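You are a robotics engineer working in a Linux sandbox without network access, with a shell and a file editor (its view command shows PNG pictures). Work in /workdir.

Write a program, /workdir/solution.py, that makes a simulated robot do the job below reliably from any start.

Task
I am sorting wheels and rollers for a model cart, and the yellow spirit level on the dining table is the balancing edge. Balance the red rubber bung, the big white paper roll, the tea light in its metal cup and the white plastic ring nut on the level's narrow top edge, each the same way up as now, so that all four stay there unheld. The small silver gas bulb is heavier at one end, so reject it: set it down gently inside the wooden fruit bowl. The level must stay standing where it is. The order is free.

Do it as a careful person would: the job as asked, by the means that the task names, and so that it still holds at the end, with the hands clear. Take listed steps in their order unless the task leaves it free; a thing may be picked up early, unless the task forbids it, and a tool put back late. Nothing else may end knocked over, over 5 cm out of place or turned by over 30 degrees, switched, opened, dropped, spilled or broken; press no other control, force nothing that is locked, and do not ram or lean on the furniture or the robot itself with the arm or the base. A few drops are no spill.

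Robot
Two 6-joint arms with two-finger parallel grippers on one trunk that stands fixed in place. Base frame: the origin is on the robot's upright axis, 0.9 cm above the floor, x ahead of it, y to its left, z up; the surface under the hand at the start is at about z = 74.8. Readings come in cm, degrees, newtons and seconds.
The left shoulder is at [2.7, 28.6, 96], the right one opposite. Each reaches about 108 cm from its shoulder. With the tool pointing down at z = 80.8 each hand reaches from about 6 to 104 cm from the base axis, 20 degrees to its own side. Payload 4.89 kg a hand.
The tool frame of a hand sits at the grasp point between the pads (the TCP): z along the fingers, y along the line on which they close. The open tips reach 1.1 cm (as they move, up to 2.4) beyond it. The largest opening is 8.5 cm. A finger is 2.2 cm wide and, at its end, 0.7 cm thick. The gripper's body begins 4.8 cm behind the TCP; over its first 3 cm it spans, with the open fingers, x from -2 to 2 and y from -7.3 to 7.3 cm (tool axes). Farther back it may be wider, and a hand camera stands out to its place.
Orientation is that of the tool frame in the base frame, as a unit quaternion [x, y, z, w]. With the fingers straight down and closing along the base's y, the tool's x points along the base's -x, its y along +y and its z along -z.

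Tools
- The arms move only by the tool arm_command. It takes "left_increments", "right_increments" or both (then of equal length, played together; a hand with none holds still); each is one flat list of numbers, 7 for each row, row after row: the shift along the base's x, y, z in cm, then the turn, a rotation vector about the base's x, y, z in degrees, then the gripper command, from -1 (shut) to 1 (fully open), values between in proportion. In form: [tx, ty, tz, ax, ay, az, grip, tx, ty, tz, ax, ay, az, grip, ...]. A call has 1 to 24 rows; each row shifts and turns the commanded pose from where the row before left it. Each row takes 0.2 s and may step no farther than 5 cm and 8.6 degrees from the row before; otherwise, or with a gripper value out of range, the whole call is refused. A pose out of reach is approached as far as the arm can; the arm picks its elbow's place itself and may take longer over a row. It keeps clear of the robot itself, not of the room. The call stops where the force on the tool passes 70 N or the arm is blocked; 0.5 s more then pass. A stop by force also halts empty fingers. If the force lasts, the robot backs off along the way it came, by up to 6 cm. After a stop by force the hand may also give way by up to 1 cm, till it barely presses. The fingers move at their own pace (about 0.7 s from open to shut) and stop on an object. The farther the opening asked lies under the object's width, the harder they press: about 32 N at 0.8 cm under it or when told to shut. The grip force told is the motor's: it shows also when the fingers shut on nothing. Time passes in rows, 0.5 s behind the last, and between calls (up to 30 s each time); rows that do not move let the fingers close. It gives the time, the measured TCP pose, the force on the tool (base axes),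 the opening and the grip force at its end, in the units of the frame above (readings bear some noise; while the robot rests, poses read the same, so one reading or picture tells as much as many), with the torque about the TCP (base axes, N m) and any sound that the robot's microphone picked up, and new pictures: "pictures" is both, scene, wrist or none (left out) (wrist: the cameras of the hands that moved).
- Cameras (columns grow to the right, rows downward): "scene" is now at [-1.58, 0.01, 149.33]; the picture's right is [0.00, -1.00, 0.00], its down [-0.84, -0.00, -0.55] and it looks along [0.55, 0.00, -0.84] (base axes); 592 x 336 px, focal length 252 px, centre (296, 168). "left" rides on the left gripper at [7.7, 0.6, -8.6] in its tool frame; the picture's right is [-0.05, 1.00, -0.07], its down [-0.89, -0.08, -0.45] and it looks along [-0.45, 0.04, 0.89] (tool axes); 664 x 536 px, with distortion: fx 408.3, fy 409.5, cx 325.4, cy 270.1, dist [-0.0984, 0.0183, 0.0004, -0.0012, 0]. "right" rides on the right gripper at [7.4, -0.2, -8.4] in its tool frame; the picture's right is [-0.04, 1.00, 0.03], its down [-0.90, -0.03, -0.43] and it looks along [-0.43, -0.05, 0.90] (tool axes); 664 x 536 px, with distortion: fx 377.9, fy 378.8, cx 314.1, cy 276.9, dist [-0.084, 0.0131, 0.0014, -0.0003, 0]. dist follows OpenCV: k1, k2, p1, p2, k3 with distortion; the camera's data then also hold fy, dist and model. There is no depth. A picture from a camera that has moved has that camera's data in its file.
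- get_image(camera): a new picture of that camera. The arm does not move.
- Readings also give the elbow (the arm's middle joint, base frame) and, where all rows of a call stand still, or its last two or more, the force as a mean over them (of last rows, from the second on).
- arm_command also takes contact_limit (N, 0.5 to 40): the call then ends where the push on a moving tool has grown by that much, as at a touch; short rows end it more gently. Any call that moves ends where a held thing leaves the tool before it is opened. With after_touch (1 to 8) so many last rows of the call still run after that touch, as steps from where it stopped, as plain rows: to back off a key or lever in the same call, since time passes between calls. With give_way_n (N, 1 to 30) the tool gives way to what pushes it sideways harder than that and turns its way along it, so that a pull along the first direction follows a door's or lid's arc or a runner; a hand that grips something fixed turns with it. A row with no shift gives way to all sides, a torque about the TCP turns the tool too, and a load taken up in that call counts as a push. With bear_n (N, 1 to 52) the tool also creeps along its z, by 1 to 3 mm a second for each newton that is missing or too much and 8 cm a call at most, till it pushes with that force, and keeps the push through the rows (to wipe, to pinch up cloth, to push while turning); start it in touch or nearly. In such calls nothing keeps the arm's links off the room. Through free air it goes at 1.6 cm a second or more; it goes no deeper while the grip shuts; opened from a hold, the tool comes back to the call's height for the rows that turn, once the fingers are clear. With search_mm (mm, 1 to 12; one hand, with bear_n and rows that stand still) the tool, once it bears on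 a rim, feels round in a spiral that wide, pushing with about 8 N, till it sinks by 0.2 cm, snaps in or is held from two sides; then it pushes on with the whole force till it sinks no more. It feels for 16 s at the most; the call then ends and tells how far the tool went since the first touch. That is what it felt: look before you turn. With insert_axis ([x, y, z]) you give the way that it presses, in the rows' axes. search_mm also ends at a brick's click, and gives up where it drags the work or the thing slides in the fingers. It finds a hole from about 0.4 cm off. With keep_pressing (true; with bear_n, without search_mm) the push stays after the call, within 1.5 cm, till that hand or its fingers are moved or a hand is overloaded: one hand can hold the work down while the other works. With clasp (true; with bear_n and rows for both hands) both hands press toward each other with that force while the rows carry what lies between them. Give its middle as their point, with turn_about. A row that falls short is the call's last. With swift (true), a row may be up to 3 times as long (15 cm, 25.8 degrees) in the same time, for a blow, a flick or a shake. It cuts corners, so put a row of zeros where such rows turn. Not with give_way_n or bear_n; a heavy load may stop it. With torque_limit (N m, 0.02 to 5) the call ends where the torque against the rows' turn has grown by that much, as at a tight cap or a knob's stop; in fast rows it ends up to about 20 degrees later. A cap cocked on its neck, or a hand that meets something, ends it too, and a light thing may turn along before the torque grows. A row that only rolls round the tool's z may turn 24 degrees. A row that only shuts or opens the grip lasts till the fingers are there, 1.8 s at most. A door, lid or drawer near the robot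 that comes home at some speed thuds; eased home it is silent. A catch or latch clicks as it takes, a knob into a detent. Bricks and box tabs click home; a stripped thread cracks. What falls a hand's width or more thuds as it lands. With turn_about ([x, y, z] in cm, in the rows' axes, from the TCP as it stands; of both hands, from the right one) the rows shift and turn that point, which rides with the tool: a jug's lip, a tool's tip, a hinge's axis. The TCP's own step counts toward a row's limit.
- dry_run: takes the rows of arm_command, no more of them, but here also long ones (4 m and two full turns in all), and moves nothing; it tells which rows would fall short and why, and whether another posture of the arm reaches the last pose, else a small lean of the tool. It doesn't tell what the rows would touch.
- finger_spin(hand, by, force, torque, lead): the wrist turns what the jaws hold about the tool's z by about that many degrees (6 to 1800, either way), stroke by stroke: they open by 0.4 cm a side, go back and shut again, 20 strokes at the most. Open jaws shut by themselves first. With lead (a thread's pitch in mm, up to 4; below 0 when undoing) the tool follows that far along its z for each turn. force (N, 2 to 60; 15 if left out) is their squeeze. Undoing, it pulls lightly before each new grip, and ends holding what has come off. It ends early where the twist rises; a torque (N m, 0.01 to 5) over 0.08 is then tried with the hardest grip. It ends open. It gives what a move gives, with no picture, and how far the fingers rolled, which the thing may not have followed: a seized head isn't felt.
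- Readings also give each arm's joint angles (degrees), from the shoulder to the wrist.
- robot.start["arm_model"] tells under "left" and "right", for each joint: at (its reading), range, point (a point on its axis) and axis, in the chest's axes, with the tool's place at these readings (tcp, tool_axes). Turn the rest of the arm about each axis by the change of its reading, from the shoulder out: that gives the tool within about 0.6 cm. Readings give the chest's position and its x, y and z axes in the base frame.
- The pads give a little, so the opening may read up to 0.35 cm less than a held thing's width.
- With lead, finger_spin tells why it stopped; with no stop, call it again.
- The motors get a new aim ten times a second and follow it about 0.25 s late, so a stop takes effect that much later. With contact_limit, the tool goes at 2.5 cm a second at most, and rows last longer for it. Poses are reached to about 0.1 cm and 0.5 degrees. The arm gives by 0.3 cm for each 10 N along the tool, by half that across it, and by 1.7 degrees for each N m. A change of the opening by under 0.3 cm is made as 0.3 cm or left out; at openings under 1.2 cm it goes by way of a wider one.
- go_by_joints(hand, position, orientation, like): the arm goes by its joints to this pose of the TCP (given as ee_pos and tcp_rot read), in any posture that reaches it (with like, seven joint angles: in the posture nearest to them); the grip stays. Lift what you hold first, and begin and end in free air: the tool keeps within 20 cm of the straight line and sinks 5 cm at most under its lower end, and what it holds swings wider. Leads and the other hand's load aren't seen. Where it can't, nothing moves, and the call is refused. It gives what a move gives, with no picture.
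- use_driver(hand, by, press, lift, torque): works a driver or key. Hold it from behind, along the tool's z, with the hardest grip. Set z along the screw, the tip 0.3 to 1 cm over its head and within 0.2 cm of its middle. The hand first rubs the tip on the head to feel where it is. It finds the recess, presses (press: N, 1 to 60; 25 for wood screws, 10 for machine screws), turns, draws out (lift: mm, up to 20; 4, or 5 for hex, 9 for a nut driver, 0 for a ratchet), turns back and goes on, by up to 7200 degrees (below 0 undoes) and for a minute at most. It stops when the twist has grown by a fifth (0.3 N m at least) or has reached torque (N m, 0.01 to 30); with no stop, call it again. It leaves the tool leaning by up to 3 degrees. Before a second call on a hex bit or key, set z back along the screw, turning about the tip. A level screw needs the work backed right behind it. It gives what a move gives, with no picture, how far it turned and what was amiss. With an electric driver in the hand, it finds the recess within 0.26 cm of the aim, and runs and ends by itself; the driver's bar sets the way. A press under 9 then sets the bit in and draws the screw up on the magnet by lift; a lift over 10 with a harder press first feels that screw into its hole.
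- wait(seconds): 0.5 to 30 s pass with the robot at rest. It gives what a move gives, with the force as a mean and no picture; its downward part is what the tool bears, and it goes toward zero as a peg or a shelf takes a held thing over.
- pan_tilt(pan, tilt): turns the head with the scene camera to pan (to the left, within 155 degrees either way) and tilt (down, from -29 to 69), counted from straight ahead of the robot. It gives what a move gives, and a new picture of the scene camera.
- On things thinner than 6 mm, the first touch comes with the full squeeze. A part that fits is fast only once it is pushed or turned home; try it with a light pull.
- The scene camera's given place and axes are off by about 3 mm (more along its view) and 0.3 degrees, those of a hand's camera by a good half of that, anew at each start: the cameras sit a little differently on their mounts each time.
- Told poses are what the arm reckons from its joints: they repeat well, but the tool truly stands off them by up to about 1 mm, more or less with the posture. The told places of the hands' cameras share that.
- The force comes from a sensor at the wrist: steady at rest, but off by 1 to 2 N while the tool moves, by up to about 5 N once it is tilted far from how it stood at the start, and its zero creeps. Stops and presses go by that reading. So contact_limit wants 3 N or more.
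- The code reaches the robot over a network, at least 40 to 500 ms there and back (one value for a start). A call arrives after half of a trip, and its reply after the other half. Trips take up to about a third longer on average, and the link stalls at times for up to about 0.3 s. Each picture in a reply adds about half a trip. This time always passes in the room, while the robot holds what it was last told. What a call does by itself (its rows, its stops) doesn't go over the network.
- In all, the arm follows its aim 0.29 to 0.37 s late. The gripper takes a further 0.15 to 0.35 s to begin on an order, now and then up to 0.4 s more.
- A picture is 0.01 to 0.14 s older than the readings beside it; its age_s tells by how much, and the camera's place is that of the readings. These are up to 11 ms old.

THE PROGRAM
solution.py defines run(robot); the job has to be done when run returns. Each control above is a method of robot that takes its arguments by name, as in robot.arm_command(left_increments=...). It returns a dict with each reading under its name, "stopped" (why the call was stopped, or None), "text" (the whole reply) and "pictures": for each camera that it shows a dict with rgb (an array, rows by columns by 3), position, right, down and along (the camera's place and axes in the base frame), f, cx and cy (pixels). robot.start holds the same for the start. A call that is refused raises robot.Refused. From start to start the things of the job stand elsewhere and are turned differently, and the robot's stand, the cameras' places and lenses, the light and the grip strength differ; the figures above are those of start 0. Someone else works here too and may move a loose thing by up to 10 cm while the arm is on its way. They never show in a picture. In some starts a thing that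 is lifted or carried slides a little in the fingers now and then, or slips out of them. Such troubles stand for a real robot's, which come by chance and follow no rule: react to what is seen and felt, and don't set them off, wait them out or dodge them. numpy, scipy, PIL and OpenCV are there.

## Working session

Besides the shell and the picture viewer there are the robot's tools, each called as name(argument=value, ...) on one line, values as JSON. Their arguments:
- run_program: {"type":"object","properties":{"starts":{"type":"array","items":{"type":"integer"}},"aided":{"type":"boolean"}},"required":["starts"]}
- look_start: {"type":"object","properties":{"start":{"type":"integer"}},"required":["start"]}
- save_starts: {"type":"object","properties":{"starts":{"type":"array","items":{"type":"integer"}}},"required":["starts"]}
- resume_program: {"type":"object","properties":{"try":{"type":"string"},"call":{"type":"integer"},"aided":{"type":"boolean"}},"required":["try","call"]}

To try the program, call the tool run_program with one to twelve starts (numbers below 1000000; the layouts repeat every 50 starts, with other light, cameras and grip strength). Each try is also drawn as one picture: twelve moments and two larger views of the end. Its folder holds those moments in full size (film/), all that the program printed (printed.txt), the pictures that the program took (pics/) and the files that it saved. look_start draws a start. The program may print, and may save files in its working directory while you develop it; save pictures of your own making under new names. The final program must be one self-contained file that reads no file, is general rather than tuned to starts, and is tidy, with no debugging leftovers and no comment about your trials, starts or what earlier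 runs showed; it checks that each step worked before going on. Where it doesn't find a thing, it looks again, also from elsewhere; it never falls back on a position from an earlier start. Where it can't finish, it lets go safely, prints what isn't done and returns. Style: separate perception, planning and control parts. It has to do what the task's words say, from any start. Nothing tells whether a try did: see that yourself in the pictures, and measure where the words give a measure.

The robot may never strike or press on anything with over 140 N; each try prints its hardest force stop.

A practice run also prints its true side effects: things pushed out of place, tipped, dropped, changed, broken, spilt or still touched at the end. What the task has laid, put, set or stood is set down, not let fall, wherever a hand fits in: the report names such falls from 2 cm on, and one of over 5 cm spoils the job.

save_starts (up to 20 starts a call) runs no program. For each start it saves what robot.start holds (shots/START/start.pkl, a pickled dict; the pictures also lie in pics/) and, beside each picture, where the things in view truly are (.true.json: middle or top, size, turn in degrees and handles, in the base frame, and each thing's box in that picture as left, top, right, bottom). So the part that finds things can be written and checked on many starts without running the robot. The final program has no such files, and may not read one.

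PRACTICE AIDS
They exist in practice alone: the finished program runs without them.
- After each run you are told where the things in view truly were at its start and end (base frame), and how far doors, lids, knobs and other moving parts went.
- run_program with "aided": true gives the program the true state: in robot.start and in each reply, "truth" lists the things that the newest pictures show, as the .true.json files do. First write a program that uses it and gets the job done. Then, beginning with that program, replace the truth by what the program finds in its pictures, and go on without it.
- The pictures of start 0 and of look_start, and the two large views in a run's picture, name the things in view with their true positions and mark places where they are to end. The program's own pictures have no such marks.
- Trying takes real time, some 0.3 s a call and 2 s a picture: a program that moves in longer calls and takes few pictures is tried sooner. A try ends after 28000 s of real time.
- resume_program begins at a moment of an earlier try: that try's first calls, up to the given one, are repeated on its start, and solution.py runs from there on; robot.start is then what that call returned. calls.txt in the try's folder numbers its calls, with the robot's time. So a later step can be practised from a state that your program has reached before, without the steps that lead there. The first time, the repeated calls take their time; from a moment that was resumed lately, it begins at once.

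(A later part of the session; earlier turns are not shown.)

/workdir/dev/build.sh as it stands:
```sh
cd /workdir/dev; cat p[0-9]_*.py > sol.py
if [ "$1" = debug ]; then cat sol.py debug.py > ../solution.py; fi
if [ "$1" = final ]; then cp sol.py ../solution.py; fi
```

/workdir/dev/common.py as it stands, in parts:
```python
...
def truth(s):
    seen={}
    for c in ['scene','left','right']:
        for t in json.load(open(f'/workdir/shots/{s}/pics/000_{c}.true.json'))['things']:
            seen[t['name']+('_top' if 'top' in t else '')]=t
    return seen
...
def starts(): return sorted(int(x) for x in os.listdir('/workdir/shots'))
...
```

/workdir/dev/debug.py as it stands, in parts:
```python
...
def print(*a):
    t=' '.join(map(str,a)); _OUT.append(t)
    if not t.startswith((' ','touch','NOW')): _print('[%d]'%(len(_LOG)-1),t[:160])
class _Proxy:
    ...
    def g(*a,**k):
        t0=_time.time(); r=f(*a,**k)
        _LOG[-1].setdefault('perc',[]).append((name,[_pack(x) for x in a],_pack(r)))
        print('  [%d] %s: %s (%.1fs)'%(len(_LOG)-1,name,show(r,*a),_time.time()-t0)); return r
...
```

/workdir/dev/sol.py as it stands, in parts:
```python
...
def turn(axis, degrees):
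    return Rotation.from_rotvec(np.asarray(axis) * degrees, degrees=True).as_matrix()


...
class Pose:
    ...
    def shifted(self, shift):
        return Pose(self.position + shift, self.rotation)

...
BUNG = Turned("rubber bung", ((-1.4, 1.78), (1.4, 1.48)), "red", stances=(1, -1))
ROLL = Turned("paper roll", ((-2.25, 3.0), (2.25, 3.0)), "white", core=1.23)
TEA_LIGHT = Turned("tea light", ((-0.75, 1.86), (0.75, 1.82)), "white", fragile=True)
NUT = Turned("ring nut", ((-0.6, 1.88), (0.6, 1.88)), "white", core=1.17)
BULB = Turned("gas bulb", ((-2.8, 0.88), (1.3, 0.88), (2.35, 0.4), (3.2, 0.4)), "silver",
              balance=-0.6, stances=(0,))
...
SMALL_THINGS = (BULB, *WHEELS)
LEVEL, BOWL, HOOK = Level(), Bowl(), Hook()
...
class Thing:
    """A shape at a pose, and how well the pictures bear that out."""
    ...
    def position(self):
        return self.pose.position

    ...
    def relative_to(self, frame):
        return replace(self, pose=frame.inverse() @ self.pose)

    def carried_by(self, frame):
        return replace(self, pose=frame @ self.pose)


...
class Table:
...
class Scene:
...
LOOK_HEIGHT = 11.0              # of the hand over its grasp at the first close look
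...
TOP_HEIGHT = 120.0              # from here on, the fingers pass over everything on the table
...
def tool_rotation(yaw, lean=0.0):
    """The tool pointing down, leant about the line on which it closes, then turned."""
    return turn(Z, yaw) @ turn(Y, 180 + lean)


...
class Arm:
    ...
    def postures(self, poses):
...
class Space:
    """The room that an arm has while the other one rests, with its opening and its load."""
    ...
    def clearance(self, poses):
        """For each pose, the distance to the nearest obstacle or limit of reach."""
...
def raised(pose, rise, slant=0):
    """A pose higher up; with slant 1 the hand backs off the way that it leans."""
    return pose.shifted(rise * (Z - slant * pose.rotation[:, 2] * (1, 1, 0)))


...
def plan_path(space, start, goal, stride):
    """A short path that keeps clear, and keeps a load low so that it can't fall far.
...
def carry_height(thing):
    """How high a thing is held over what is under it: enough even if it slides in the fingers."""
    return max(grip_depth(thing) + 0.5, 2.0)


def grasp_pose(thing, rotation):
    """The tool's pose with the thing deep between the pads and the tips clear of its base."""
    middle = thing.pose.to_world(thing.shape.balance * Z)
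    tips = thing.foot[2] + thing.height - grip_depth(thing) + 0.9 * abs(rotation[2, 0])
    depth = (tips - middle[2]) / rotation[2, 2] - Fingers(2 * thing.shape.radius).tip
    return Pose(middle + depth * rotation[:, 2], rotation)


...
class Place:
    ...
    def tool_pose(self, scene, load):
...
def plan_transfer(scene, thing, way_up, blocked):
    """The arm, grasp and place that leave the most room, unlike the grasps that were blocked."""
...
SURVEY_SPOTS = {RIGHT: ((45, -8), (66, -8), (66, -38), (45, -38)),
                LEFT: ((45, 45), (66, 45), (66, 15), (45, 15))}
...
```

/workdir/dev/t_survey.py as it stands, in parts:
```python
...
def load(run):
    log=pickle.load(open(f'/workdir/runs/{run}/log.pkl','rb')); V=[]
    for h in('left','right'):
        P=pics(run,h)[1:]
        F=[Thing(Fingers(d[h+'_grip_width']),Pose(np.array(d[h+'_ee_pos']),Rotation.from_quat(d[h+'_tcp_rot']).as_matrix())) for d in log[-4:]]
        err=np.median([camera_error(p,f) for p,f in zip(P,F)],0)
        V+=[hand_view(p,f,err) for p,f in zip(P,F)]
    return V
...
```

```bash
cd /workdir/dev && cat > z.py <<'E'
from sol import *
for var in (((0,0),15),((4,-10),2),((-8,8),18)):
    out=[]
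    for arm,spots in SURVEY_SPOTS.items():
        P=[Pose(np.r_[s,TOP_HEIGHT],tool_rotation(0,var[1])) for s in np.add(spots,var[0])]
        out.append(arm.postures(P).slack.round(1))
    print(var,out)
E
python3 z.py; sed -i 's/^SURVEY_VARIANTS = .*/SURVEY_VARIANTS = (((0, 0), 15), ((4, -10), 2), ((-8, 8), 18))      # shift of the spots, and lean/' p6_control.py
cat > t_plan.py <<'E'
from common import *
from sol import *
import time,sys
N={'rubber bung':BUNG,'new tag roll':ROLL,'tea light':TEA_LIGHT,'tap back nut':NUT,'gas bulb':BULB}
def true_scene(s):
    T=truth(s); z=T['spirit level']['foot_top_z'][0]; th={}
    th[LEVEL]=Thing(LEVEL,Pose(np.r_[T['spirit level']['centre'][:2],z],turn(Z,T['spirit level']['yaw'])))
    b=T['fruit bowl_top']; th[BOWL]=Thing(BOWL,Pose(np.r_[b['top'][:2],z],np.eye(3))); th[HOOK]=Thing(HOOK,Pose(np.r_[b['top'][:2],z],turn(Z,b['yaw'])))
    for n,sh in N.items():
        if n in T: th[sh]=Thing(sh,Pose(np.array(T[n]['centre']),turn(Z,T[n]['yaw']-90)@turn(Y,90) if sh is BULB else np.eye(3)))
    x0=min(40,min(t.position[0] for t in th.values())-8,th[BOWL].position[0]-24)
    return Scene(Table(z,0,np.array([[x0,-64,z],[130,100,z]])),th)
def good(): return [s for s in starts() if 'fruit bowl_top' in truth(s) and 'spirit level' in truth(s)]
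def pose(d,h): return Pose(np.array(d[h+'_ee_pos']),Rotation.from_quat(d[h+'_tcp_rot']).as_matrix())
def one(sc,t,way_up):
    sh=t.shape; t0=time.time()
    try:
        pl=plan_transfer(sc,t,way_up,[])
        if pl is None: return f'| {sh.name} NOPLAN '
        t1=time.time(); g=grasp_pose(t,pl.rotation); load=t.relative_to(g); q=pl.place.tool_pose(sc,load)
        sp=Space(sc,pl.arm,8.5); a=plan_path(sp,pl.arm.rest,g.shifted(Z*LOOK_HEIGHT),4); ca=sp.clearance(a).min()
        sp=Space(sc,pl.arm,2*sh.radius,load); t2=time.time(); b=plan_path(sp,raised(g,carry_height(t)),raised(q,pl.place.approach,1),2); cb=sp.clearance(b).min(); t3=time.time()
        u=sc.things[sh]=load.carried_by(q)
        sp=Space(sc,pl.arm,2*sh.radius+1.4); cc=sp.clearance(plan_path(sp,raised(q,max(pl.place.approach,u.height+2),1),pl.arm.rest,3)).min()
        return '| %s %s c%.1f l%.0f %.1f %.1f %.1f h%.0f t%.0f/%.0f '%(sh.name[-4:],pl.arm.name[0],pl.cost,np.degrees(np.arcsin(pl.rotation[2,0])),ca,cb,cc,max(x.position[2] for x in b)-g.position[2],t1-t0,t3-t2)
    except Trouble as e: return f'| {sh.name} !!! {e} '
def go(s):
    sc=true_scene(s); out=f'{s}: '
    for sh in SMALL_THINGS:
        if sh in sc.things: out+=one(sc,sc.things[sh],sc.things[sh].stance)
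    return out
if __name__=='__main__':
    from multiprocessing import Pool
    for o in Pool(2).imap(go,good()): print(o)
E
sh build.sh debug; time python3 t_plan.py
```

```text
((0, 0), 15) [array([13.7,  0.2,  6.4, 20.8]), array([20.9,  6.5,  2.5, 16.3])]
((4, -10), 2) [array([17.4,  5.5,  8.6, 22.8]), array([22.7,  8.5,  1.1, 12.7])]
((-8, 8), 18) [array([10.2,  1.5, 10.4, 22.7]), array([24. , 10.8,  9.2, 19.2])]
0: | bulb l c3.9 l10 11.0 1.4 1.7 h13 t3/0 |  nut r c0.6 l-0 8.4 2.0 4.5 h7 t0/0 | ight r c0.7 l-10 8.5 2.0 4.3 h7 t0/0 | bung r c0.8 l-0 7.5 2.9 4.1 h8 t0/0 | roll r c0.5 l-0 8.4 2.8 5.1 h9 t0/0 
1: | bulb l c5.0 l10 6.8 0.9 1.8 h13 t2/0 |  nut r c0.4 l-0 13.3 2.0 4.4 h7 t0/0 | ight l c0.6 l-0 7.0 2.0 3.8 h7 t0/0 | bung r c1.0 l-0 5.9 2.3 4.2 h8 t0/0 | roll r c0.8 l-0 8.3 2.6 5.2 h9 t0/0 
2: | bulb l c5.8 l10 14.0 1.1 1.7 h13 t2/0 |  nut r c0.3 l-0 14.0 1.7 4.7 h7 t0/0 | ight l c0.5 l-0 5.5 2.0 3.8 h7 t0/0 | bung l c0.7 l-0 8.3 2.6 3.9 h8 t0/0 | roll r c1.0 l-0 5.0 2.0 4.7 h9 t0/0 
3: | bulb l c5.7 l10 8.5 1.2 0.8 h13 t1/0 |  nut r c0.4 l-0 14.5 2.0 4.6 h7 t0/0 | ight r c0.8 l-10 7.5 2.0 4.5 h7 t0/0 | bung l c0.5 l-0 10.8 2.5 4.0 h8 t0/0 | roll l c0.5 l-0 8.4 2.1 4.7 h9 t0/0 
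4: | bulb l c5.0 l10 11.7 1.0 1.9 h13 t2/0 |  nut r c0.5 l-0 13.2 2.0 4.5 h7 t0/0 | ight r c0.6 l-0 13.2 2.0 4.3 h7 t0/0 | bung l c0.6 l-0 12.4 2.4 4.0 h8 t0/0 | roll l c0.4 l-0 8.0 1.9 4.6 h9 t0/0 
5: | bulb l c5.6 l10 13.8 1.0 1.9 h13 t2/0 |  nut r c1.0 l-10 8.2 2.0 4.6 h7 t0/0 | ight r c0.5 l-0 13.0 2.0 4.4 h7 t0/0 | bung l c0.3 l-0 8.4 3.0 3.9 h8 t0/0 | roll l c0.3 l-0 7.8 2.4 4.6 h9 t0/0 
6: | bulb l c4.6 l10 9.8 1.1 1.6 h13 t2/0 |  nut r c0.5 l-0 14.6 2.0 4.4 h7 t0/0 | ight r c0.6 l-0 8.4 2.0 4.6 h7 t0/0 | bung l c0.6 l-0 13.5 2.1 3.8 h8 t0/0 | roll r c0.9 l-0 8.4 3.1 5.5 h9 t0/0 
7: | bulb l c5.8 l10 13.8 0.9 1.9 h13 t3/0 |  nut l c0.5 l-0 8.1 2.0 4.0 h8 t0/0 | ight r c0.3 l-0 13.8 2.0 4.5 h7 t0/0 | bung r c0.8 l-0 8.2 2.2 4.3 h8 t0/0 | roll l c0.4 l-0 5.6 2.7 4.6 h9 t0/0 
8: | bulb r c4.4 l10 5.8 1.1 2.0 h13 t2/0 |  nut r c0.3 l-0 14.2 2.0 4.2 h7 t0/0 | ight r c0.4 l-0 8.4 2.0 4.1 h7 t0/0 | bung l c0.4 l-0 7.9 3.0 3.9 h8 t0/0 | roll l c0.6 l-0 8.4 2.0 2.8 h9 t0/0 
9: | bulb l c5.4 l10 13.0 1.2 2.0 h13 t2/0 |  nut r c0.3 l-0 5.3 2.0 4.7 h7 t0/0 | ight l c0.3 l-0 7.6 2.0 3.9 h7 t0/0 | bung l c0.7 l-0 7.8 2.9 4.0 h8 t0/0 | roll r c0.6 l-0 8.4 2.9 5.3 h9 t0/0 
10: | bulb r c5.2 l10 11.2 1.0 1.7 h13 t2/0 |  nut r c0.2 l-0 8.6 1.8 4.6 h7 t0/0 | ight r c0.7 l-0 11.5 2.0 4.3 h7 t0/0 | bung l c0.5 l-0 7.7 2.4 3.9 h8 t0/0 | roll l c0.6 l-0 8.4 2.2 4.7 h9 t0/0 
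11: | bulb l c5.7 l-10 5.0 1.7 2.3 h13 t2/0 |  nut r c0.2 l-0 8.4 2.0 4.3 h7 t0/0 | ight l c0.3 l-0 4.4 2.0 4.1 h7 t0/0 | bung r c0.5 l-0 9.5 2.8 3.9 h8 t0/0 | roll l c0.5 l-0 5.1 2.1 4.6 h9 t0/0 
12: | bulb l c6.3 l10 6.1 1.5 1.6 h13 t1/0 |  nut r c0.7 l-0 13.2 2.0 4.1 h7 t0/0 | ight l c0.4 l-0 13.2 2.0 4.0 h7 t0/0 | bung l c0.5 l-0 7.3 3.0 3.7 h8 t0/0 | roll l c0.8 l-0 5.8 3.0 4.9 h9 t0/0 
13: | bulb l c5.6 l10 12.9 1.0 2.0 h13 t3/0 |  nut l c0.5 l-0 11.8 2.0 4.0 h7 t0/0 | ight l c0.4 l-0 6.1 2.0 3.9 h7 t0/0 | bung r c0.8 l-0 10.0 2.8 4.1 h8 t0/0 | roll l c1.1 l-10 4.3 2.0 5.0 h9 t0/0 
14: | bulb l c5.5 l10 13.1 1.4 1.5 h13 t3/0 |  nut r c0.5 l-0 9.7 2.0 4.4 h7 t0/0 | ight r c0.4 l-0 13.1 2.0 4.3 h7 t0/0 | bung l c0.4 l-0 8.7 2.1 3.8 h8 t0/0 | roll r c0.6 l-0 8.4 2.0 4.9 h9 t0/0 
15: | bulb l c5.0 l10 9.8 1.2 0.9 h13 t3/0 |  nut r c0.7 l-0 10.4 2.0 4.3 h7 t0/0 | ight r c0.5 l-0 14.4 2.0 4.2 h7 t0/0 | bung l c0.2 l-0 8.6 2.7 4.0 h8 t0/0 | roll l c0.7 l-0 7.9 2.5 4.7 h9 t0/0 
16: | bulb l c5.7 l10 7.0 1.2 0.9 h13 t2/0 |  nut l c0.3 l-0 5.4 1.9 3.8 h7 t0/0 | ight l c0.3 l-0 5.0 2.0 4.0 h7 t0/0 | bung r c0.8 l-10 7.1 2.7 4.4 h8 t0/0 | roll r c1.0 l-0 8.4 2.5 5.1 h9 t0/0 
17: | bulb l c7.5 l30 8.4 0.9 1.8 h13 t2/0 |  nut l c0.4 l-0 5.4 2.0 3.9 h7 t0/0 | ight r c0.7 l-0 9.6 2.0 4.7 h7 t0/0 | bung r c0.7 l-0 3.7 2.6 4.0 h8 t0/0 | roll l c0.7 l-0 6.3 2.3 4.8 h9 t0/0 
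18: | bulb l c6.0 l10 14.6 0.9 1.5 h13 t2/0 |  nut r c0.7 l-0 9.1 2.0 4.4 h7 t0/0 | ight l c0.7 l-0 3.5 2.0 3.9 h7 t0/0 | bung r c0.5 l-0 6.4 2.4 3.9 h8 t0/0 | roll l c0.7 l-0 6.0 3.0 4.8 h9 t0/0 
19: | bulb l c5.0 l10 11.6 1.4 1.5 h13 t2/0 |  nut r c0.7 l-0 12.7 2.0 4.2 h7 t0/0 | ight r c0.6 l10 3.6 2.0 4.1 h7 t0/0 | bung l c2.5 l-30 4.9 3.0 4.1 h8 t0/0 | roll r c0.4 l-0 8.4 2.9 5.1 h9 t0/0 
20: | bulb l c4.9 l10 2.6 1.1 1.5 h13 t2/0 |  nut r c0.3 l-0 11.3 2.0 4.6 h7 t0/0 | ight r c1.0 l-10 7.9 2.0 4.5 h7 t0/0 | bung l c0.7 l-0 10.1 2.1 3.9 h8 t0/0 | roll l c0.7 l-0 5.5 2.7 4.6 h9 t0/0 
21: | bulb l c6.1 l-10 10.2 2.4 3.0 h13 t2/0 |  nut l c0.3 l-0 8.5 2.0 4.0 h7 t0/0 | ight r c0.6 l-0 8.0 2.0 4.4 h7 t0/0 | bung r c0.8 l-0 11.9 3.0 4.5 h8 t0/0 | roll r c1.2 l-0 8.4 2.1 5.2 h9 t0/0 
22: | bulb l c5.2 l10 12.8 1.2 1.5 h13 t3/0 |  nut r c0.3 l-0 12.7 2.0 4.7 h7 t0/0 | ight r c0.4 l-0 8.6 2.0 4.5 h7 t0/0 | bung l c0.8 l-0 8.9 2.3 3.7 h8 t0/0 | roll l c0.4 l-0 2.2 2.7 2.9 h9 t0/0 
23: | bulb l c5.7 l10 12.9 1.1 1.4 h13 t2/0 |  nut r c0.6 l-0 10.9 2.0 4.3 h7 t0/0 | ight l c0.5 l-0 9.2 2.0 3.9 h7 t0/0 | bung l c0.3 l-0 11.9 1.8 4.1 h8 t0/0 | roll r c0.6 l-0 8.4 2.0 4.9 h9 t0/0 
24: | bulb l c5.7 l10 11.1 0.9 1.1 h13 t2/0 |  nut r c0.5 l-0 8.4 2.0 4.3 h7 t0/0 | ight r c0.4 l-0 8.8 2.0 4.4 h7 t0/0 | bung l c0.7 l-0 11.8 2.6 4.0 h8 t0/0 | roll l c0.5 l-0 8.4 3.3 4.6 h9 t0/0 
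25: | bulb r c5.1 l10 7.9 1.9 2.9 h13 t3/0 |  nut r c0.4 l-0 10.4 2.0 4.7 h7 t0/0 | ight r c0.6 l-0 8.7 2.0 4.4 h7 t0/0 | bung l c0.4 l-0 7.1 2.4 3.9 h8 t0/0 | roll r c0.7 l-0 8.4 2.5 5.3 h9 t0/0 
26: | bulb l c9.4 l-20 5.5 1.5 2.8 h19 t2/4 |  nut r c0.7 l-0 13.3 2.0 4.3 h7 t0/0 | ight r c0.7 l-0 14.4 2.0 4.1 h7 t0/0 | bung l c0.8 l-10 7.1 2.2 4.5 h8 t0/0 | roll r c0.6 l-0 8.4 2.3 4.6 h9 t0/0 
27: | bulb r c7.4 l10 5.7 0.7 1.4 h13 t1/0 |  nut l c0.3 l-0 6.5 2.0 2.4 h7 t0/0 | ight r c0.3 l-0 11.4 2.0 4.2 h7 t0/0 | bung l c0.4 l-0 2.8 2.0 3.4 h8 t0/0 | roll l c0.8 l-0 7.7 2.9 4.6 h9 t0/0 
28: | bulb l c6.4 l-10 8.1 2.1 2.4 h13 t2/0 |  nut r c0.5 l-0 7.8 2.0 4.3 h7 t0/0 | ight l c0.5 l-0 4.6 2.0 4.0 h7 t0/0 | bung r c0.4 l-0 13.8 2.2 4.1 h8 t0/0 | roll l c0.4 l-0 8.4 2.3 5.0 h9 t0/0 
29: | bulb l c5.0 l10 12.7 0.9 1.9 h13 t2/1 |  nut r c0.4 l-0 8.5 2.0 4.5 h7 t0/0 | ight r c0.7 l-0 10.6 2.0 4.3 h7 t0/0 | bung l c0.5 l-0 6.1 3.0 4.0 h8 t0/0 | roll r c0.3 l-0 8.4 2.3 4.7 h9 t0/0 
30: | bulb l c8.2 l-20 6.6 1.0 1.3 h13 t2/0 |  nut r c0.6 l-0 12.2 2.0 4.3 h7 t0/0 | ight l c0.4 l-0 8.4 2.0 4.0 h7 t0/0 | bung l c0.7 l-0 8.7 2.1 4.1 h8 t0/0 | roll r c0.6 l-0 8.4 2.0 4.9 h9 t0/0 
31: | bulb l c8.5 l30 6.0 0.6 2.0 h13 t2/1 |  nut r c0.4 l-0 14.0 2.0 4.5 h7 t0/0 | ight r c0.5 l-0 12.8 2.0 4.2 h7 t0/0 | bung r c0.6 l-0 4.3 2.5 3.9 h8 t0/0 | roll l c0.7 l-0 4.4 2.6 3.5 h9 t0/0 
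32: | bulb l c6.0 l-10 14.3 1.9 2.3 h13 t2/0 |  nut r c0.3 l-0 12.6 2.0 4.3 h7 t0/0 | ight l c0.4 l-0 7.6 2.0 4.0 h7 t0/0 | bung l c0.4 l-0 12.4 2.3 4.1 h8 t0/0 | roll l c0.8 l-0 5.4 2.8 5.1 h9 t0/0 
33: | bulb l c5.4 l10 13.8 0.9 1.9 h13 t3/0 |  nut l c0.7 l-0 6.1 1.9 3.9 h7 t0/0 | ight l c0.5 l-0 9.2 1.8 4.2 h7 t0/0 | bung l c0.5 l-0 11.2 3.0 4.3 h8 t0/0 | roll r c0.4 l-0 8.4 2.9 5.1 h9 t0/0 
34: | bulb l c5.1 l10 4.4 0.8 1.9 h13 t2/1 |  nut r c0.3 l-0 13.6 2.0 4.8 h7 t0/0 | ight l c0.3 l-0 3.6 2.0 3.2 h7 t0/0 | bung l c0.4 l-0 5.6 2.4 2.4 h8 t0/0 | roll r c0.6 l-0 8.4 2.5 5.4 h9 t0/0 
35: | bulb l c4.7 l10 10.6 1.3 1.7 h13 t3/0 |  nut r c1.0 l-10 5.5 2.0 4.6 h7 t0/0 | ight r c0.6 l-0 12.2 2.0 4.4 h7 t0/0 | bung l c0.7 l-0 7.0 2.1 3.8 h8 t0/0 | roll r c0.6 l-0 8.4 2.1 4.9 h9 t0/0 
36: | bulb r c5.5 l10 4.9 1.1 2.0 h13 t2/0 |  nut l c0.3 l-0 7.0 2.0 3.8 h7 t0/0 | ight r c0.8 l-10 8.2 2.0 4.6 h7 t0/0 | bung l c0.2 l-0 3.4 2.8 3.9 h8 t0/0 | roll r c0.9 l-0 8.4 2.8 5.5 h9 t0/0 
37: | bulb l c4.7 l10 7.3 1.3 1.7 h13 t3/0 |  nut r c0.4 l-0 10.0 2.0 4.5 h7 t0/0 | ight r c0.5 l-0 11.1 2.0 4.4 h7 t0/0 | bung l c0.5 l-0 6.4 2.5 3.8 h8 t0/0 | roll l c0.8 l-0 4.8 2.1 4.8 h9 t0/0 
real	1m15.149s
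user	2m24.703s
sys	0m0.537s
```

run_program(starts=[20,21,22], aided=true)

```text
start 20: the program ran to its end; ended at 654 s after 269 calls; force stops 0; side effects: none; picture: runs/012_start20/film.png
truly, at the start (base frame, cm): rubber bung middle [38.6, 12.6, 76.3], turned 9.0 degrees; spirit level middle [68.7, -18.2, 77.5], turned -93.0 degrees; new tag roll middle [32.6, -6.6, 77.1], turned 41.0 degrees; tea light middle [37.7, -38.2, 75.6], turned -54.0 degrees; tap back nut middle [54.8, -43.1, 75.5], turned -39.0 degrees; gas bulb middle [63.3, -5.0, 75.8], turned -97.0 degrees; fruit bowl top [67.9, 34.1, 76.1], turned -45.0 degrees; fruit bowl middle [67.9, 34.1, 93.2], turned -45.0 degrees; comb middle [85.3, -4.7, 75.2], turned 14.0 degrees
truly, at the end (base frame, cm): rubber bung middle [69.8, -0.1, 81.5], turned 6.0 degrees; spirit level middle [68.7, -18.2, 77.5], turned -93.0 degrees; new tag roll middle [69.0, -12.1, 82.3], turned 42.0 degrees; tea light middle [67.8, -36.2, 80.8], turned -28.0 degrees; tap back nut middle [68.4, -24.5, 80.7], turned -14.0 degrees; gas bulb middle [64.8, 31.8, 76.9], turned -70.0 degrees; fruit bowl top [67.9, 34.1, 76.1], turned -45.0 degrees
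[50] Looking again: ring nut: it doesn't rest where and as it did
[90] Looking again: ring nut: stopped in row 11 (right hand): the held thing left the tool
[183] Looking again: paper roll: stopped in row 14 (left hand): the held thing left the tool
[269] Done: the four wheels stand on the level and the bulb lies in the bowl.

start 21: the program ran to its end; ended at 377 s after 159 calls; force stops 0; side effects: none; picture: runs/012_start21/film.png
truly, at the start (base frame, cm): rubber bung middle [62.5, 4.4, 76.4], turned -37.0 degrees; spirit level middle [70.7, -29.0, 77.6], turned 98.0 degrees; new tag roll middle [55.0, 12.5, 77.2], turned 109.0 degrees; tea light middle [38.3, -28.2, 75.7], turned 0.0 degrees; tap back nut middle [59.1, -13.2, 75.6], turned -66.0 degrees; gas bulb middle [34.1, 22.8, 75.9], turned -179.0 degrees; fruit bowl top [63.9, 42.5, 76.2], turned -56.0 degrees; fruit bowl middle [63.9, 42.5, 93.3], turned -56.0 degrees; comb middle [86.8, 15.7, 75.3], turned -54.0 degrees; lip balm middle [97.1, -39.3, 76.5], turned -68.0 degrees
truly, at the end (base frame, cm): rubber bung middle [71.5, -35.1, 81.6], turned -40.0 degrees; spirit level middle [70.7, -29.0, 77.6], turned 98.0 degrees; new tag roll middle [73.2, -47.0, 82.4], turned 107.0 degrees; tea light middle [69.9, -22.9, 80.9], turned -2.0 degrees; tap back nut middle [68.2, -11.1, 80.8], turned -28.0 degrees; gas bulb middle [61.7, 39.1, 77.0], turned 150.0 degrees; fruit bowl top [63.9, 42.5, 76.2], turned -56.0 degrees
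[159] Done: the four wheels stand on the level and the bulb lies in the bowl.

start 22: the program ran to its end; ended at 632 s after 242 calls; force stops 0; side effects: none; picture: runs/012_start22/film.png
truly, at the start (base frame, cm): rubber bung middle [33.6, 3.8, 77.0], turned 27.0 degrees; spirit level middle [67.6, -24.3, 78.2], turned -96.0 degrees; new tag roll middle [62.7, -4.3, 77.9], turned -108.0 degrees; tea light middle [58.3, -28.8, 76.4], turned 76.0 degrees; tap back nut middle [53.5, -44.2, 76.2], turned 104.0 degrees; gas bulb middle [43.3, 4.3, 76.5], turned -67.0 degrees; fruit bowl top [58.1, 30.4, 76.8], turned -6.0 degrees; fruit bowl middle [58.1, 30.4, 94.0], turned -6.0 degrees; lip balm middle [83.7, -55.5, 77.1], turned -113.0 degrees; comb middle [87.0, -9.0, 75.9], turned 17.0 degrees
truly, at the end (base frame, cm): rubber bung middle [68.3, -17.8, 82.2], turned 31.0 degrees; spirit level middle [67.6, -24.3, 78.2], turned -96.0 degrees; new tag roll middle [69.6, -6.2, 83.1], turned 178.0 degrees; tea light middle [66.9, -30.4, 81.6], turned 129.0 degrees; tap back nut middle [65.5, -42.2, 81.4], turned 107.0 degrees; gas bulb middle [55.8, 26.7, 77.7], turned 130.0 degrees; fruit bowl top [58.1, 30.4, 76.8], turned -6.0 degrees
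[30] Looking again: gas bulb: it doesn't rest where and as it did
[129] Looking again: rubber bung: it doesn't rest where and as it did
[156] Looking again: rubber bung: it doesn't rest where and as it did
[242] Done: the four wheels stand on the level and the bulb lies in the bowl.
```

```bash
cd /workdir/runs; cut -c1-150 012_start22/out.txt
```

```text
  [22] find_table: 75.65 vs [75.6, 80.8] (0.6s)
  [22] find_level: spirit level e[0.   0.12 0.05] a-0.6 sc0.86 tilt 0/0 (0.5s)
  [22] find_bowl: fruit bowl e[0.16 0.03 0.05]  sc0.91 tilt 0/0 (0.2s)
  [26] find_hook: banana hook e[0.16 0.03 0.05] a0 sc0.77 tilt 0/0 (0.2s)
  [26] find_small_things: 
      paper roll e[0.13 0.17 0.  ]  sc0.87 tilt 0/0
      ring nut e[0.13 0.18 0.05]  sc0.83 tilt 0/0
      tea light e[0.05 0.11 0.  ]  sc0.77 tilt 0/0
      gas bulb e[0.25 0.09 0.03] a-0 sc0.65 tilt 90/0
      rubber bung e[ 0.51 -0.1   0.05]  sc0.56 tilt 180/0 (14.1s)
  [26] plan_transfer: gas bulb left cost 5.2 lean 10 at [-2.  -3.5  1.2] (2.4s)
  [26] plan_path: free n24 z  (0.1s)
  [28] track: gas bulb e[-0.02 -0.07  0.03] a-0 sc0.73 tilt 90/0 (0.2s)
  [30] track: None (0.2s)
Looking again: gas bulb: it doesn't rest where and as it did
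  [32] plan_path: free n21 z  (0.0s)
  [51] find_table: 75.65 vs [75.6, 80.8] (0.5s)
  [51] find_level: spirit level e[0.04 0.16 0.05] a-0.6 sc0.86 tilt 0/0 (0.5s)
  [51] find_bowl: fruit bowl e[0.16 0.03 0.05]  sc0.91 tilt 0/0 (0.2s)
  [55] find_hook: banana hook e[0.16 0.03 0.05] a0 sc0.77 tilt 0/0 (0.1s)
  [55] find_small_things: 
      paper roll e[0.17 0.17 0.  ]  sc0.86 tilt 0/0
      ring nut e[0.13 0.24 0.05]  sc0.82 tilt 0/0
      tea light e[0.07 0.13 0.  ]  sc0.76 tilt 0/0
      gas bulb e[0.27 0.1  0.03] a-0 sc0.65 tilt 90/54
      rubber bung e[ 0.53 -0.08  0.05]  sc0.57 tilt 180/0 (9.8s)
  [55] plan_transfer: gas bulb left cost 5.2 lean 10 at [-2.  -3.5  1.2] (2.6s)
  [55] plan_path: free n15 z  (0.1s)
  [57] track: gas bulb e[ 0.03 -0.02  0.03] a-0 sc0.74 tilt 90/54 (0.2s)
  [59] track: gas bulb e[-0.05  0.02  0.03] a-0 sc0.73 tilt 90/54 (0.2s)
  grip asked 1.50 1.81 19.4
  [66] track_load: moved [ 0.12 -0.   -0.69] gas bulb e[0.01 0.04 0.68] a2 sc0.53 tilt 90/54 w1.81 (0.0s)
  [66] plan_path: load n27 z 6 8 11 11 12 12 13 13 14 14 15 15 15 15 (0.1s)
  [69] track_load: moved [ 0. -0.  0.] gas bulb e[0.14 0.   0.61] a5 sc0.63 tilt 90/59 w1.81 (0.0s)
  [69] track_bowl: fruit bowl e[0.06 0.03 0.05]  sc0.93 tilt 0/0 (0.0s)
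  touch [-0.11 -0.13  0.66] [0.2, 0.6, 1.0] 18.6
  [74] track: gas bulb e[0.16 0.15 0.03] a-0 sc0.81 tilt 90/54 (0.2s)
  [74] plan_transfer: ring nut right cost 0.3 lean -0 at [-18.1   0.    5.2] (0.1s)
  [74] plan_path: free n27 z  (0.2s)
  [76] plan_path: free n11 z  (0.0s)
  [78] track: ring nut e[0.01 0.05 0.05]  sc0.87 tilt 0/0 (0.2s)
  [80] track: ring nut e[0.01 0.01 0.05]  sc0.77 tilt 0/0 (0.2s)
  grip asked 3.50 3.77 15.5
  [87] track_load: moved [0. 0. 0.] ring nut e[0.   0.04 0.07]  sc0.74 tilt 0/0 w3.77 (0.0s)
  [87] plan_path: load n8 z 6 8 10 10 (0.0s)
  [89] track_load: moved [-0.  0.  0.] ring nut e[0.01 0.01 0.  ]  sc0.82 tilt 0/0 w3.77 (0.0s)
  [89] track_level: spirit level e[0.04 0.16 0.05] a-0.6 sc0.81 tilt 0/0 (0.0s)
  touch [-0.04 -0.05  0.  ] [-0.5, 0.0, 1.2] 15.8
  [93] track: ring nut e[0.03 0.04 0.05]  sc0.86 tilt 0/0 (0.2s)
  [93] plan_transfer: tea light right cost 0.4 lean -0 at [-6.3  0.   5.2] (0.2s)
  [93] plan_path: free n30 z  (0.0s)
  [96] track: tea light e[-0.05 -0.07  0.  ]  sc0.81 tilt 0/0 (0.2s)
  [98] track: tea light e[-0.09 -0.03  0.  ]  sc0.80 tilt 0/0 (0.2s)
  grip asked 3.69 3.74 3.4
  [120] track_load: moved [ 0. -0.  0.] tea light e[ 0.   -0.02  0.03]  sc0.68 tilt 0/0 w3.74 (0.0s)
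  [120] plan_path: load n11 z 5 7 8 10 10 10 (0.1s)
  [122] track_load: moved [-0.  -0.   0.1] tea light e[-0.02 -0.03 -0.04]  sc0.82 tilt 0/0 w3.74 (0.0s)
  [122] track_level: spirit level e[-0.01  0.17  0.05] a-0.5 sc0.76 tilt 0/0 (0.0s)
  touch [-0.01 -0.   -0.19] [-0.2, 0.0, -0.1] 3.4
  [126] track: tea light e[0.02 0.01 0.  ]  sc0.86 tilt 0/0 (0.2s)
  [126] plan_transfer: rubber bung left cost 0.8 lean -0 at [6.3 0.  5.2] (0.2s)
  [126] plan_path: free n15 z  (0.0s)
  [127] plan_path: free n16 z  (0.0s)
  [129] track: rubber bung e[ 0.14 -0.08  0.05]  sc0.85 tilt 0/0 (0.2s)
Looking again: rubber bung: it doesn't rest where and as it did
  [131] plan_path: free n15 z  (0.0s)
  [150] find_table: 75.65 vs [75.6, 80.8] (0.6s)
  [150] find_level: spirit level e[0.11 0.09 0.05] a-0.4 sc0.78 tilt 0/0 (0.5s)
  [150] find_bowl: fruit bowl e[0.16 0.03 0.05]  sc0.92 tilt 0/0 (0.3s)
  [154] find_hook: banana hook e[0.16 0.03 0.05] a0 sc0.76 tilt 0/0 (0.1s)
  [154] find_small_things: 
      paper roll e[0.13 0.17 0.  ]  sc0.87 tilt 0/0
      ring nut e[0.04 0.18 0.05]  sc0.84 tilt 0/0
      tea light e[0.18 0.15 0.  ]  sc0.84 tilt 0/0
      gas bulb e[0.24 0.09 0.03] a1 sc0.72 tilt 90/54
      rubber bung e[ 0.57 -0.08  0.05]  sc0.56 tilt 180/0 (17.9s)
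  [154] plan_transfer: rubber bung left cost 0.8 lean -0 at [6.3 0.  5.2] (0.2s)
  [154] plan_path: free n16 z  (0.0s)
  [156] track: rubber bung e[ 0.14 -0.04  0.05]  sc0.84 tilt 0/0 (0.2s)
Looking again: rubber bung: it doesn't rest where and as it did
  [158] plan_path: free n15 z  (0.0s)
  [177] find_table: 75.70 vs [75.6, 80.8] (0.5s)
  [177] find_level: spirit level e[0.04 0.12 0.1 ] a-0.4 sc0.78 tilt 0/0 (0.5s)
  [177] find_bowl: fruit bowl e[ 0.16 -0.01  0.1 ]  sc0.91 tilt 0/0 (0.3s)
  [181] find_hook: banana hook e[ 0.16 -0.01  0.1 ] a0 sc0.77 tilt 0/0 (0.1s)
  [181] find_small_things: 
      paper roll e[0.13 0.17 0.05]  sc0.87 tilt 0/0
      ring nut e[0.03 0.21 0.1 ]  sc0.84 tilt 0/0
      tea light e[0.09 0.19 0.05]  sc0.83 tilt 0/0
      gas bulb e[0.24 0.09 0.08] a2 sc0.75 tilt 90/54
      rubber bung e[ 0.28 -0.06  0.1 ]  sc0.64 tilt 0/0 (17.7s)
  [181] plan_transfer: paper roll left cost 0.4 lean -0 at [18.1  0.   5.2] (0.2s)
  [181] plan_path: free n17 z  (0.1s)
  [183] track: paper roll e[0.13 0.05 0.05]  sc0.89 tilt 0/0 (0.2s)
  [185] track: paper roll e[0.09 0.05 0.05]  sc0.87 tilt 0/0 (0.2s)
  grip asked 5.74 5.99 14.4
  [192] track_load: moved [-0.  0.  0.] paper roll e[ 0.11 -0.01  0.12]  sc0.82 tilt 0/0 w5.99 (0.0s)
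  [192] plan_path: load n12 z 8 10 11 11 12 12 (0.0s)
  [194] track_load: moved [0.  0.  0.1] paper roll e[ 0.05 -0.02 -0.03]  sc0.82 tilt 0/0 w5.96 (0.0s)
  [194] track_level: spirit level e[0.04 0.12 0.1 ] a-0.4 sc0.84 tilt 0/0 (0.0s)
  touch [ 0.06 -0.07 -0.06] [0.3, 0.5, 1.0] 15.2
  [198] track: paper roll e[ 0.09 -0.07  0.05]  sc0.78 tilt 0/0 (0.3s)
  [198] plan_transfer: rubber bung right cost 0.8 lean -0 at [6.3 0.  5.2] (0.2s)
  [198] plan_path: free n22 z  (0.1s)
  [199] plan_path: free n17 z  (0.0s)
  [201] track: rubber bung e[ 0.01 -0.06  0.1 ]  sc0.84 tilt 0/0 (0.2s)
  [203] track: rubber bung e[ 0.01 -0.1   0.1 ]  sc0.89 tilt 0/0 (0.2s)
  grip asked 2.98 3.37 22.8
  [211] track_load: moved [0. 0. 0.] rubber bung e[ 0.02 -0.11  0.06]  sc0.72 tilt 0/0 w3.37 (0.0s)
  [211] plan_path: load n23 z 6 6 6 6 6 6 6 7 8 9 10 11 (0.1s)
  [213] track_load: moved [ 0.  0. -0.] rubber bung e[-0.01 -0.11  0.03]  sc0.65 tilt 0/0 w3.37 (0.0s)
  [213] track_level: spirit level e[-0.04  0.13  0.1 ] a-0.5 sc0.79 tilt 0/0 (0.0s)
  touch [0.05 0.03 0.01] [-0.2, -0.6, 0.9] 22.7
  [217] track: rubber bung e[ 0.02 -0.03  0.1 ]  sc0.86 tilt 0/0 (0.2s)
  [217] plan_path: free n16 z  (0.0s)
  [236] find_table: 75.65 vs [75.6, 80.8] (0.6s)
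  [236] find_level: spirit level e[0.08 0.01 0.05] a-0.5 sc0.64 tilt 0/0 (0.5s)
  [236] find_bowl: fruit bowl e[0.16 0.03 0.05]  sc0.91 tilt 0/0 (0.3s)
  [240] find_hook: banana hook e[0.16 0.03 0.05] a0 sc0.77 tilt 0/0 (0.1s)
  [240] find_small_things: 
      ring nut e[0.08 0.18 0.05]  sc0.84 tilt 0/0
      tea light e[0.16 0.2  0.  ]  sc0.84 tilt 0/0
      paper roll e[0.21 0.08 0.  ]  sc0.84 tilt 0/0
      gas bulb e[0.24 0.09 0.03] a1 sc0.74 tilt 90/54
      rubber bung e[0.2  0.02 0.05]  sc0.72 tilt 0/0 (29.9s)
Done: the four wheels stand on the level and the bulb lies in the bowl.
```

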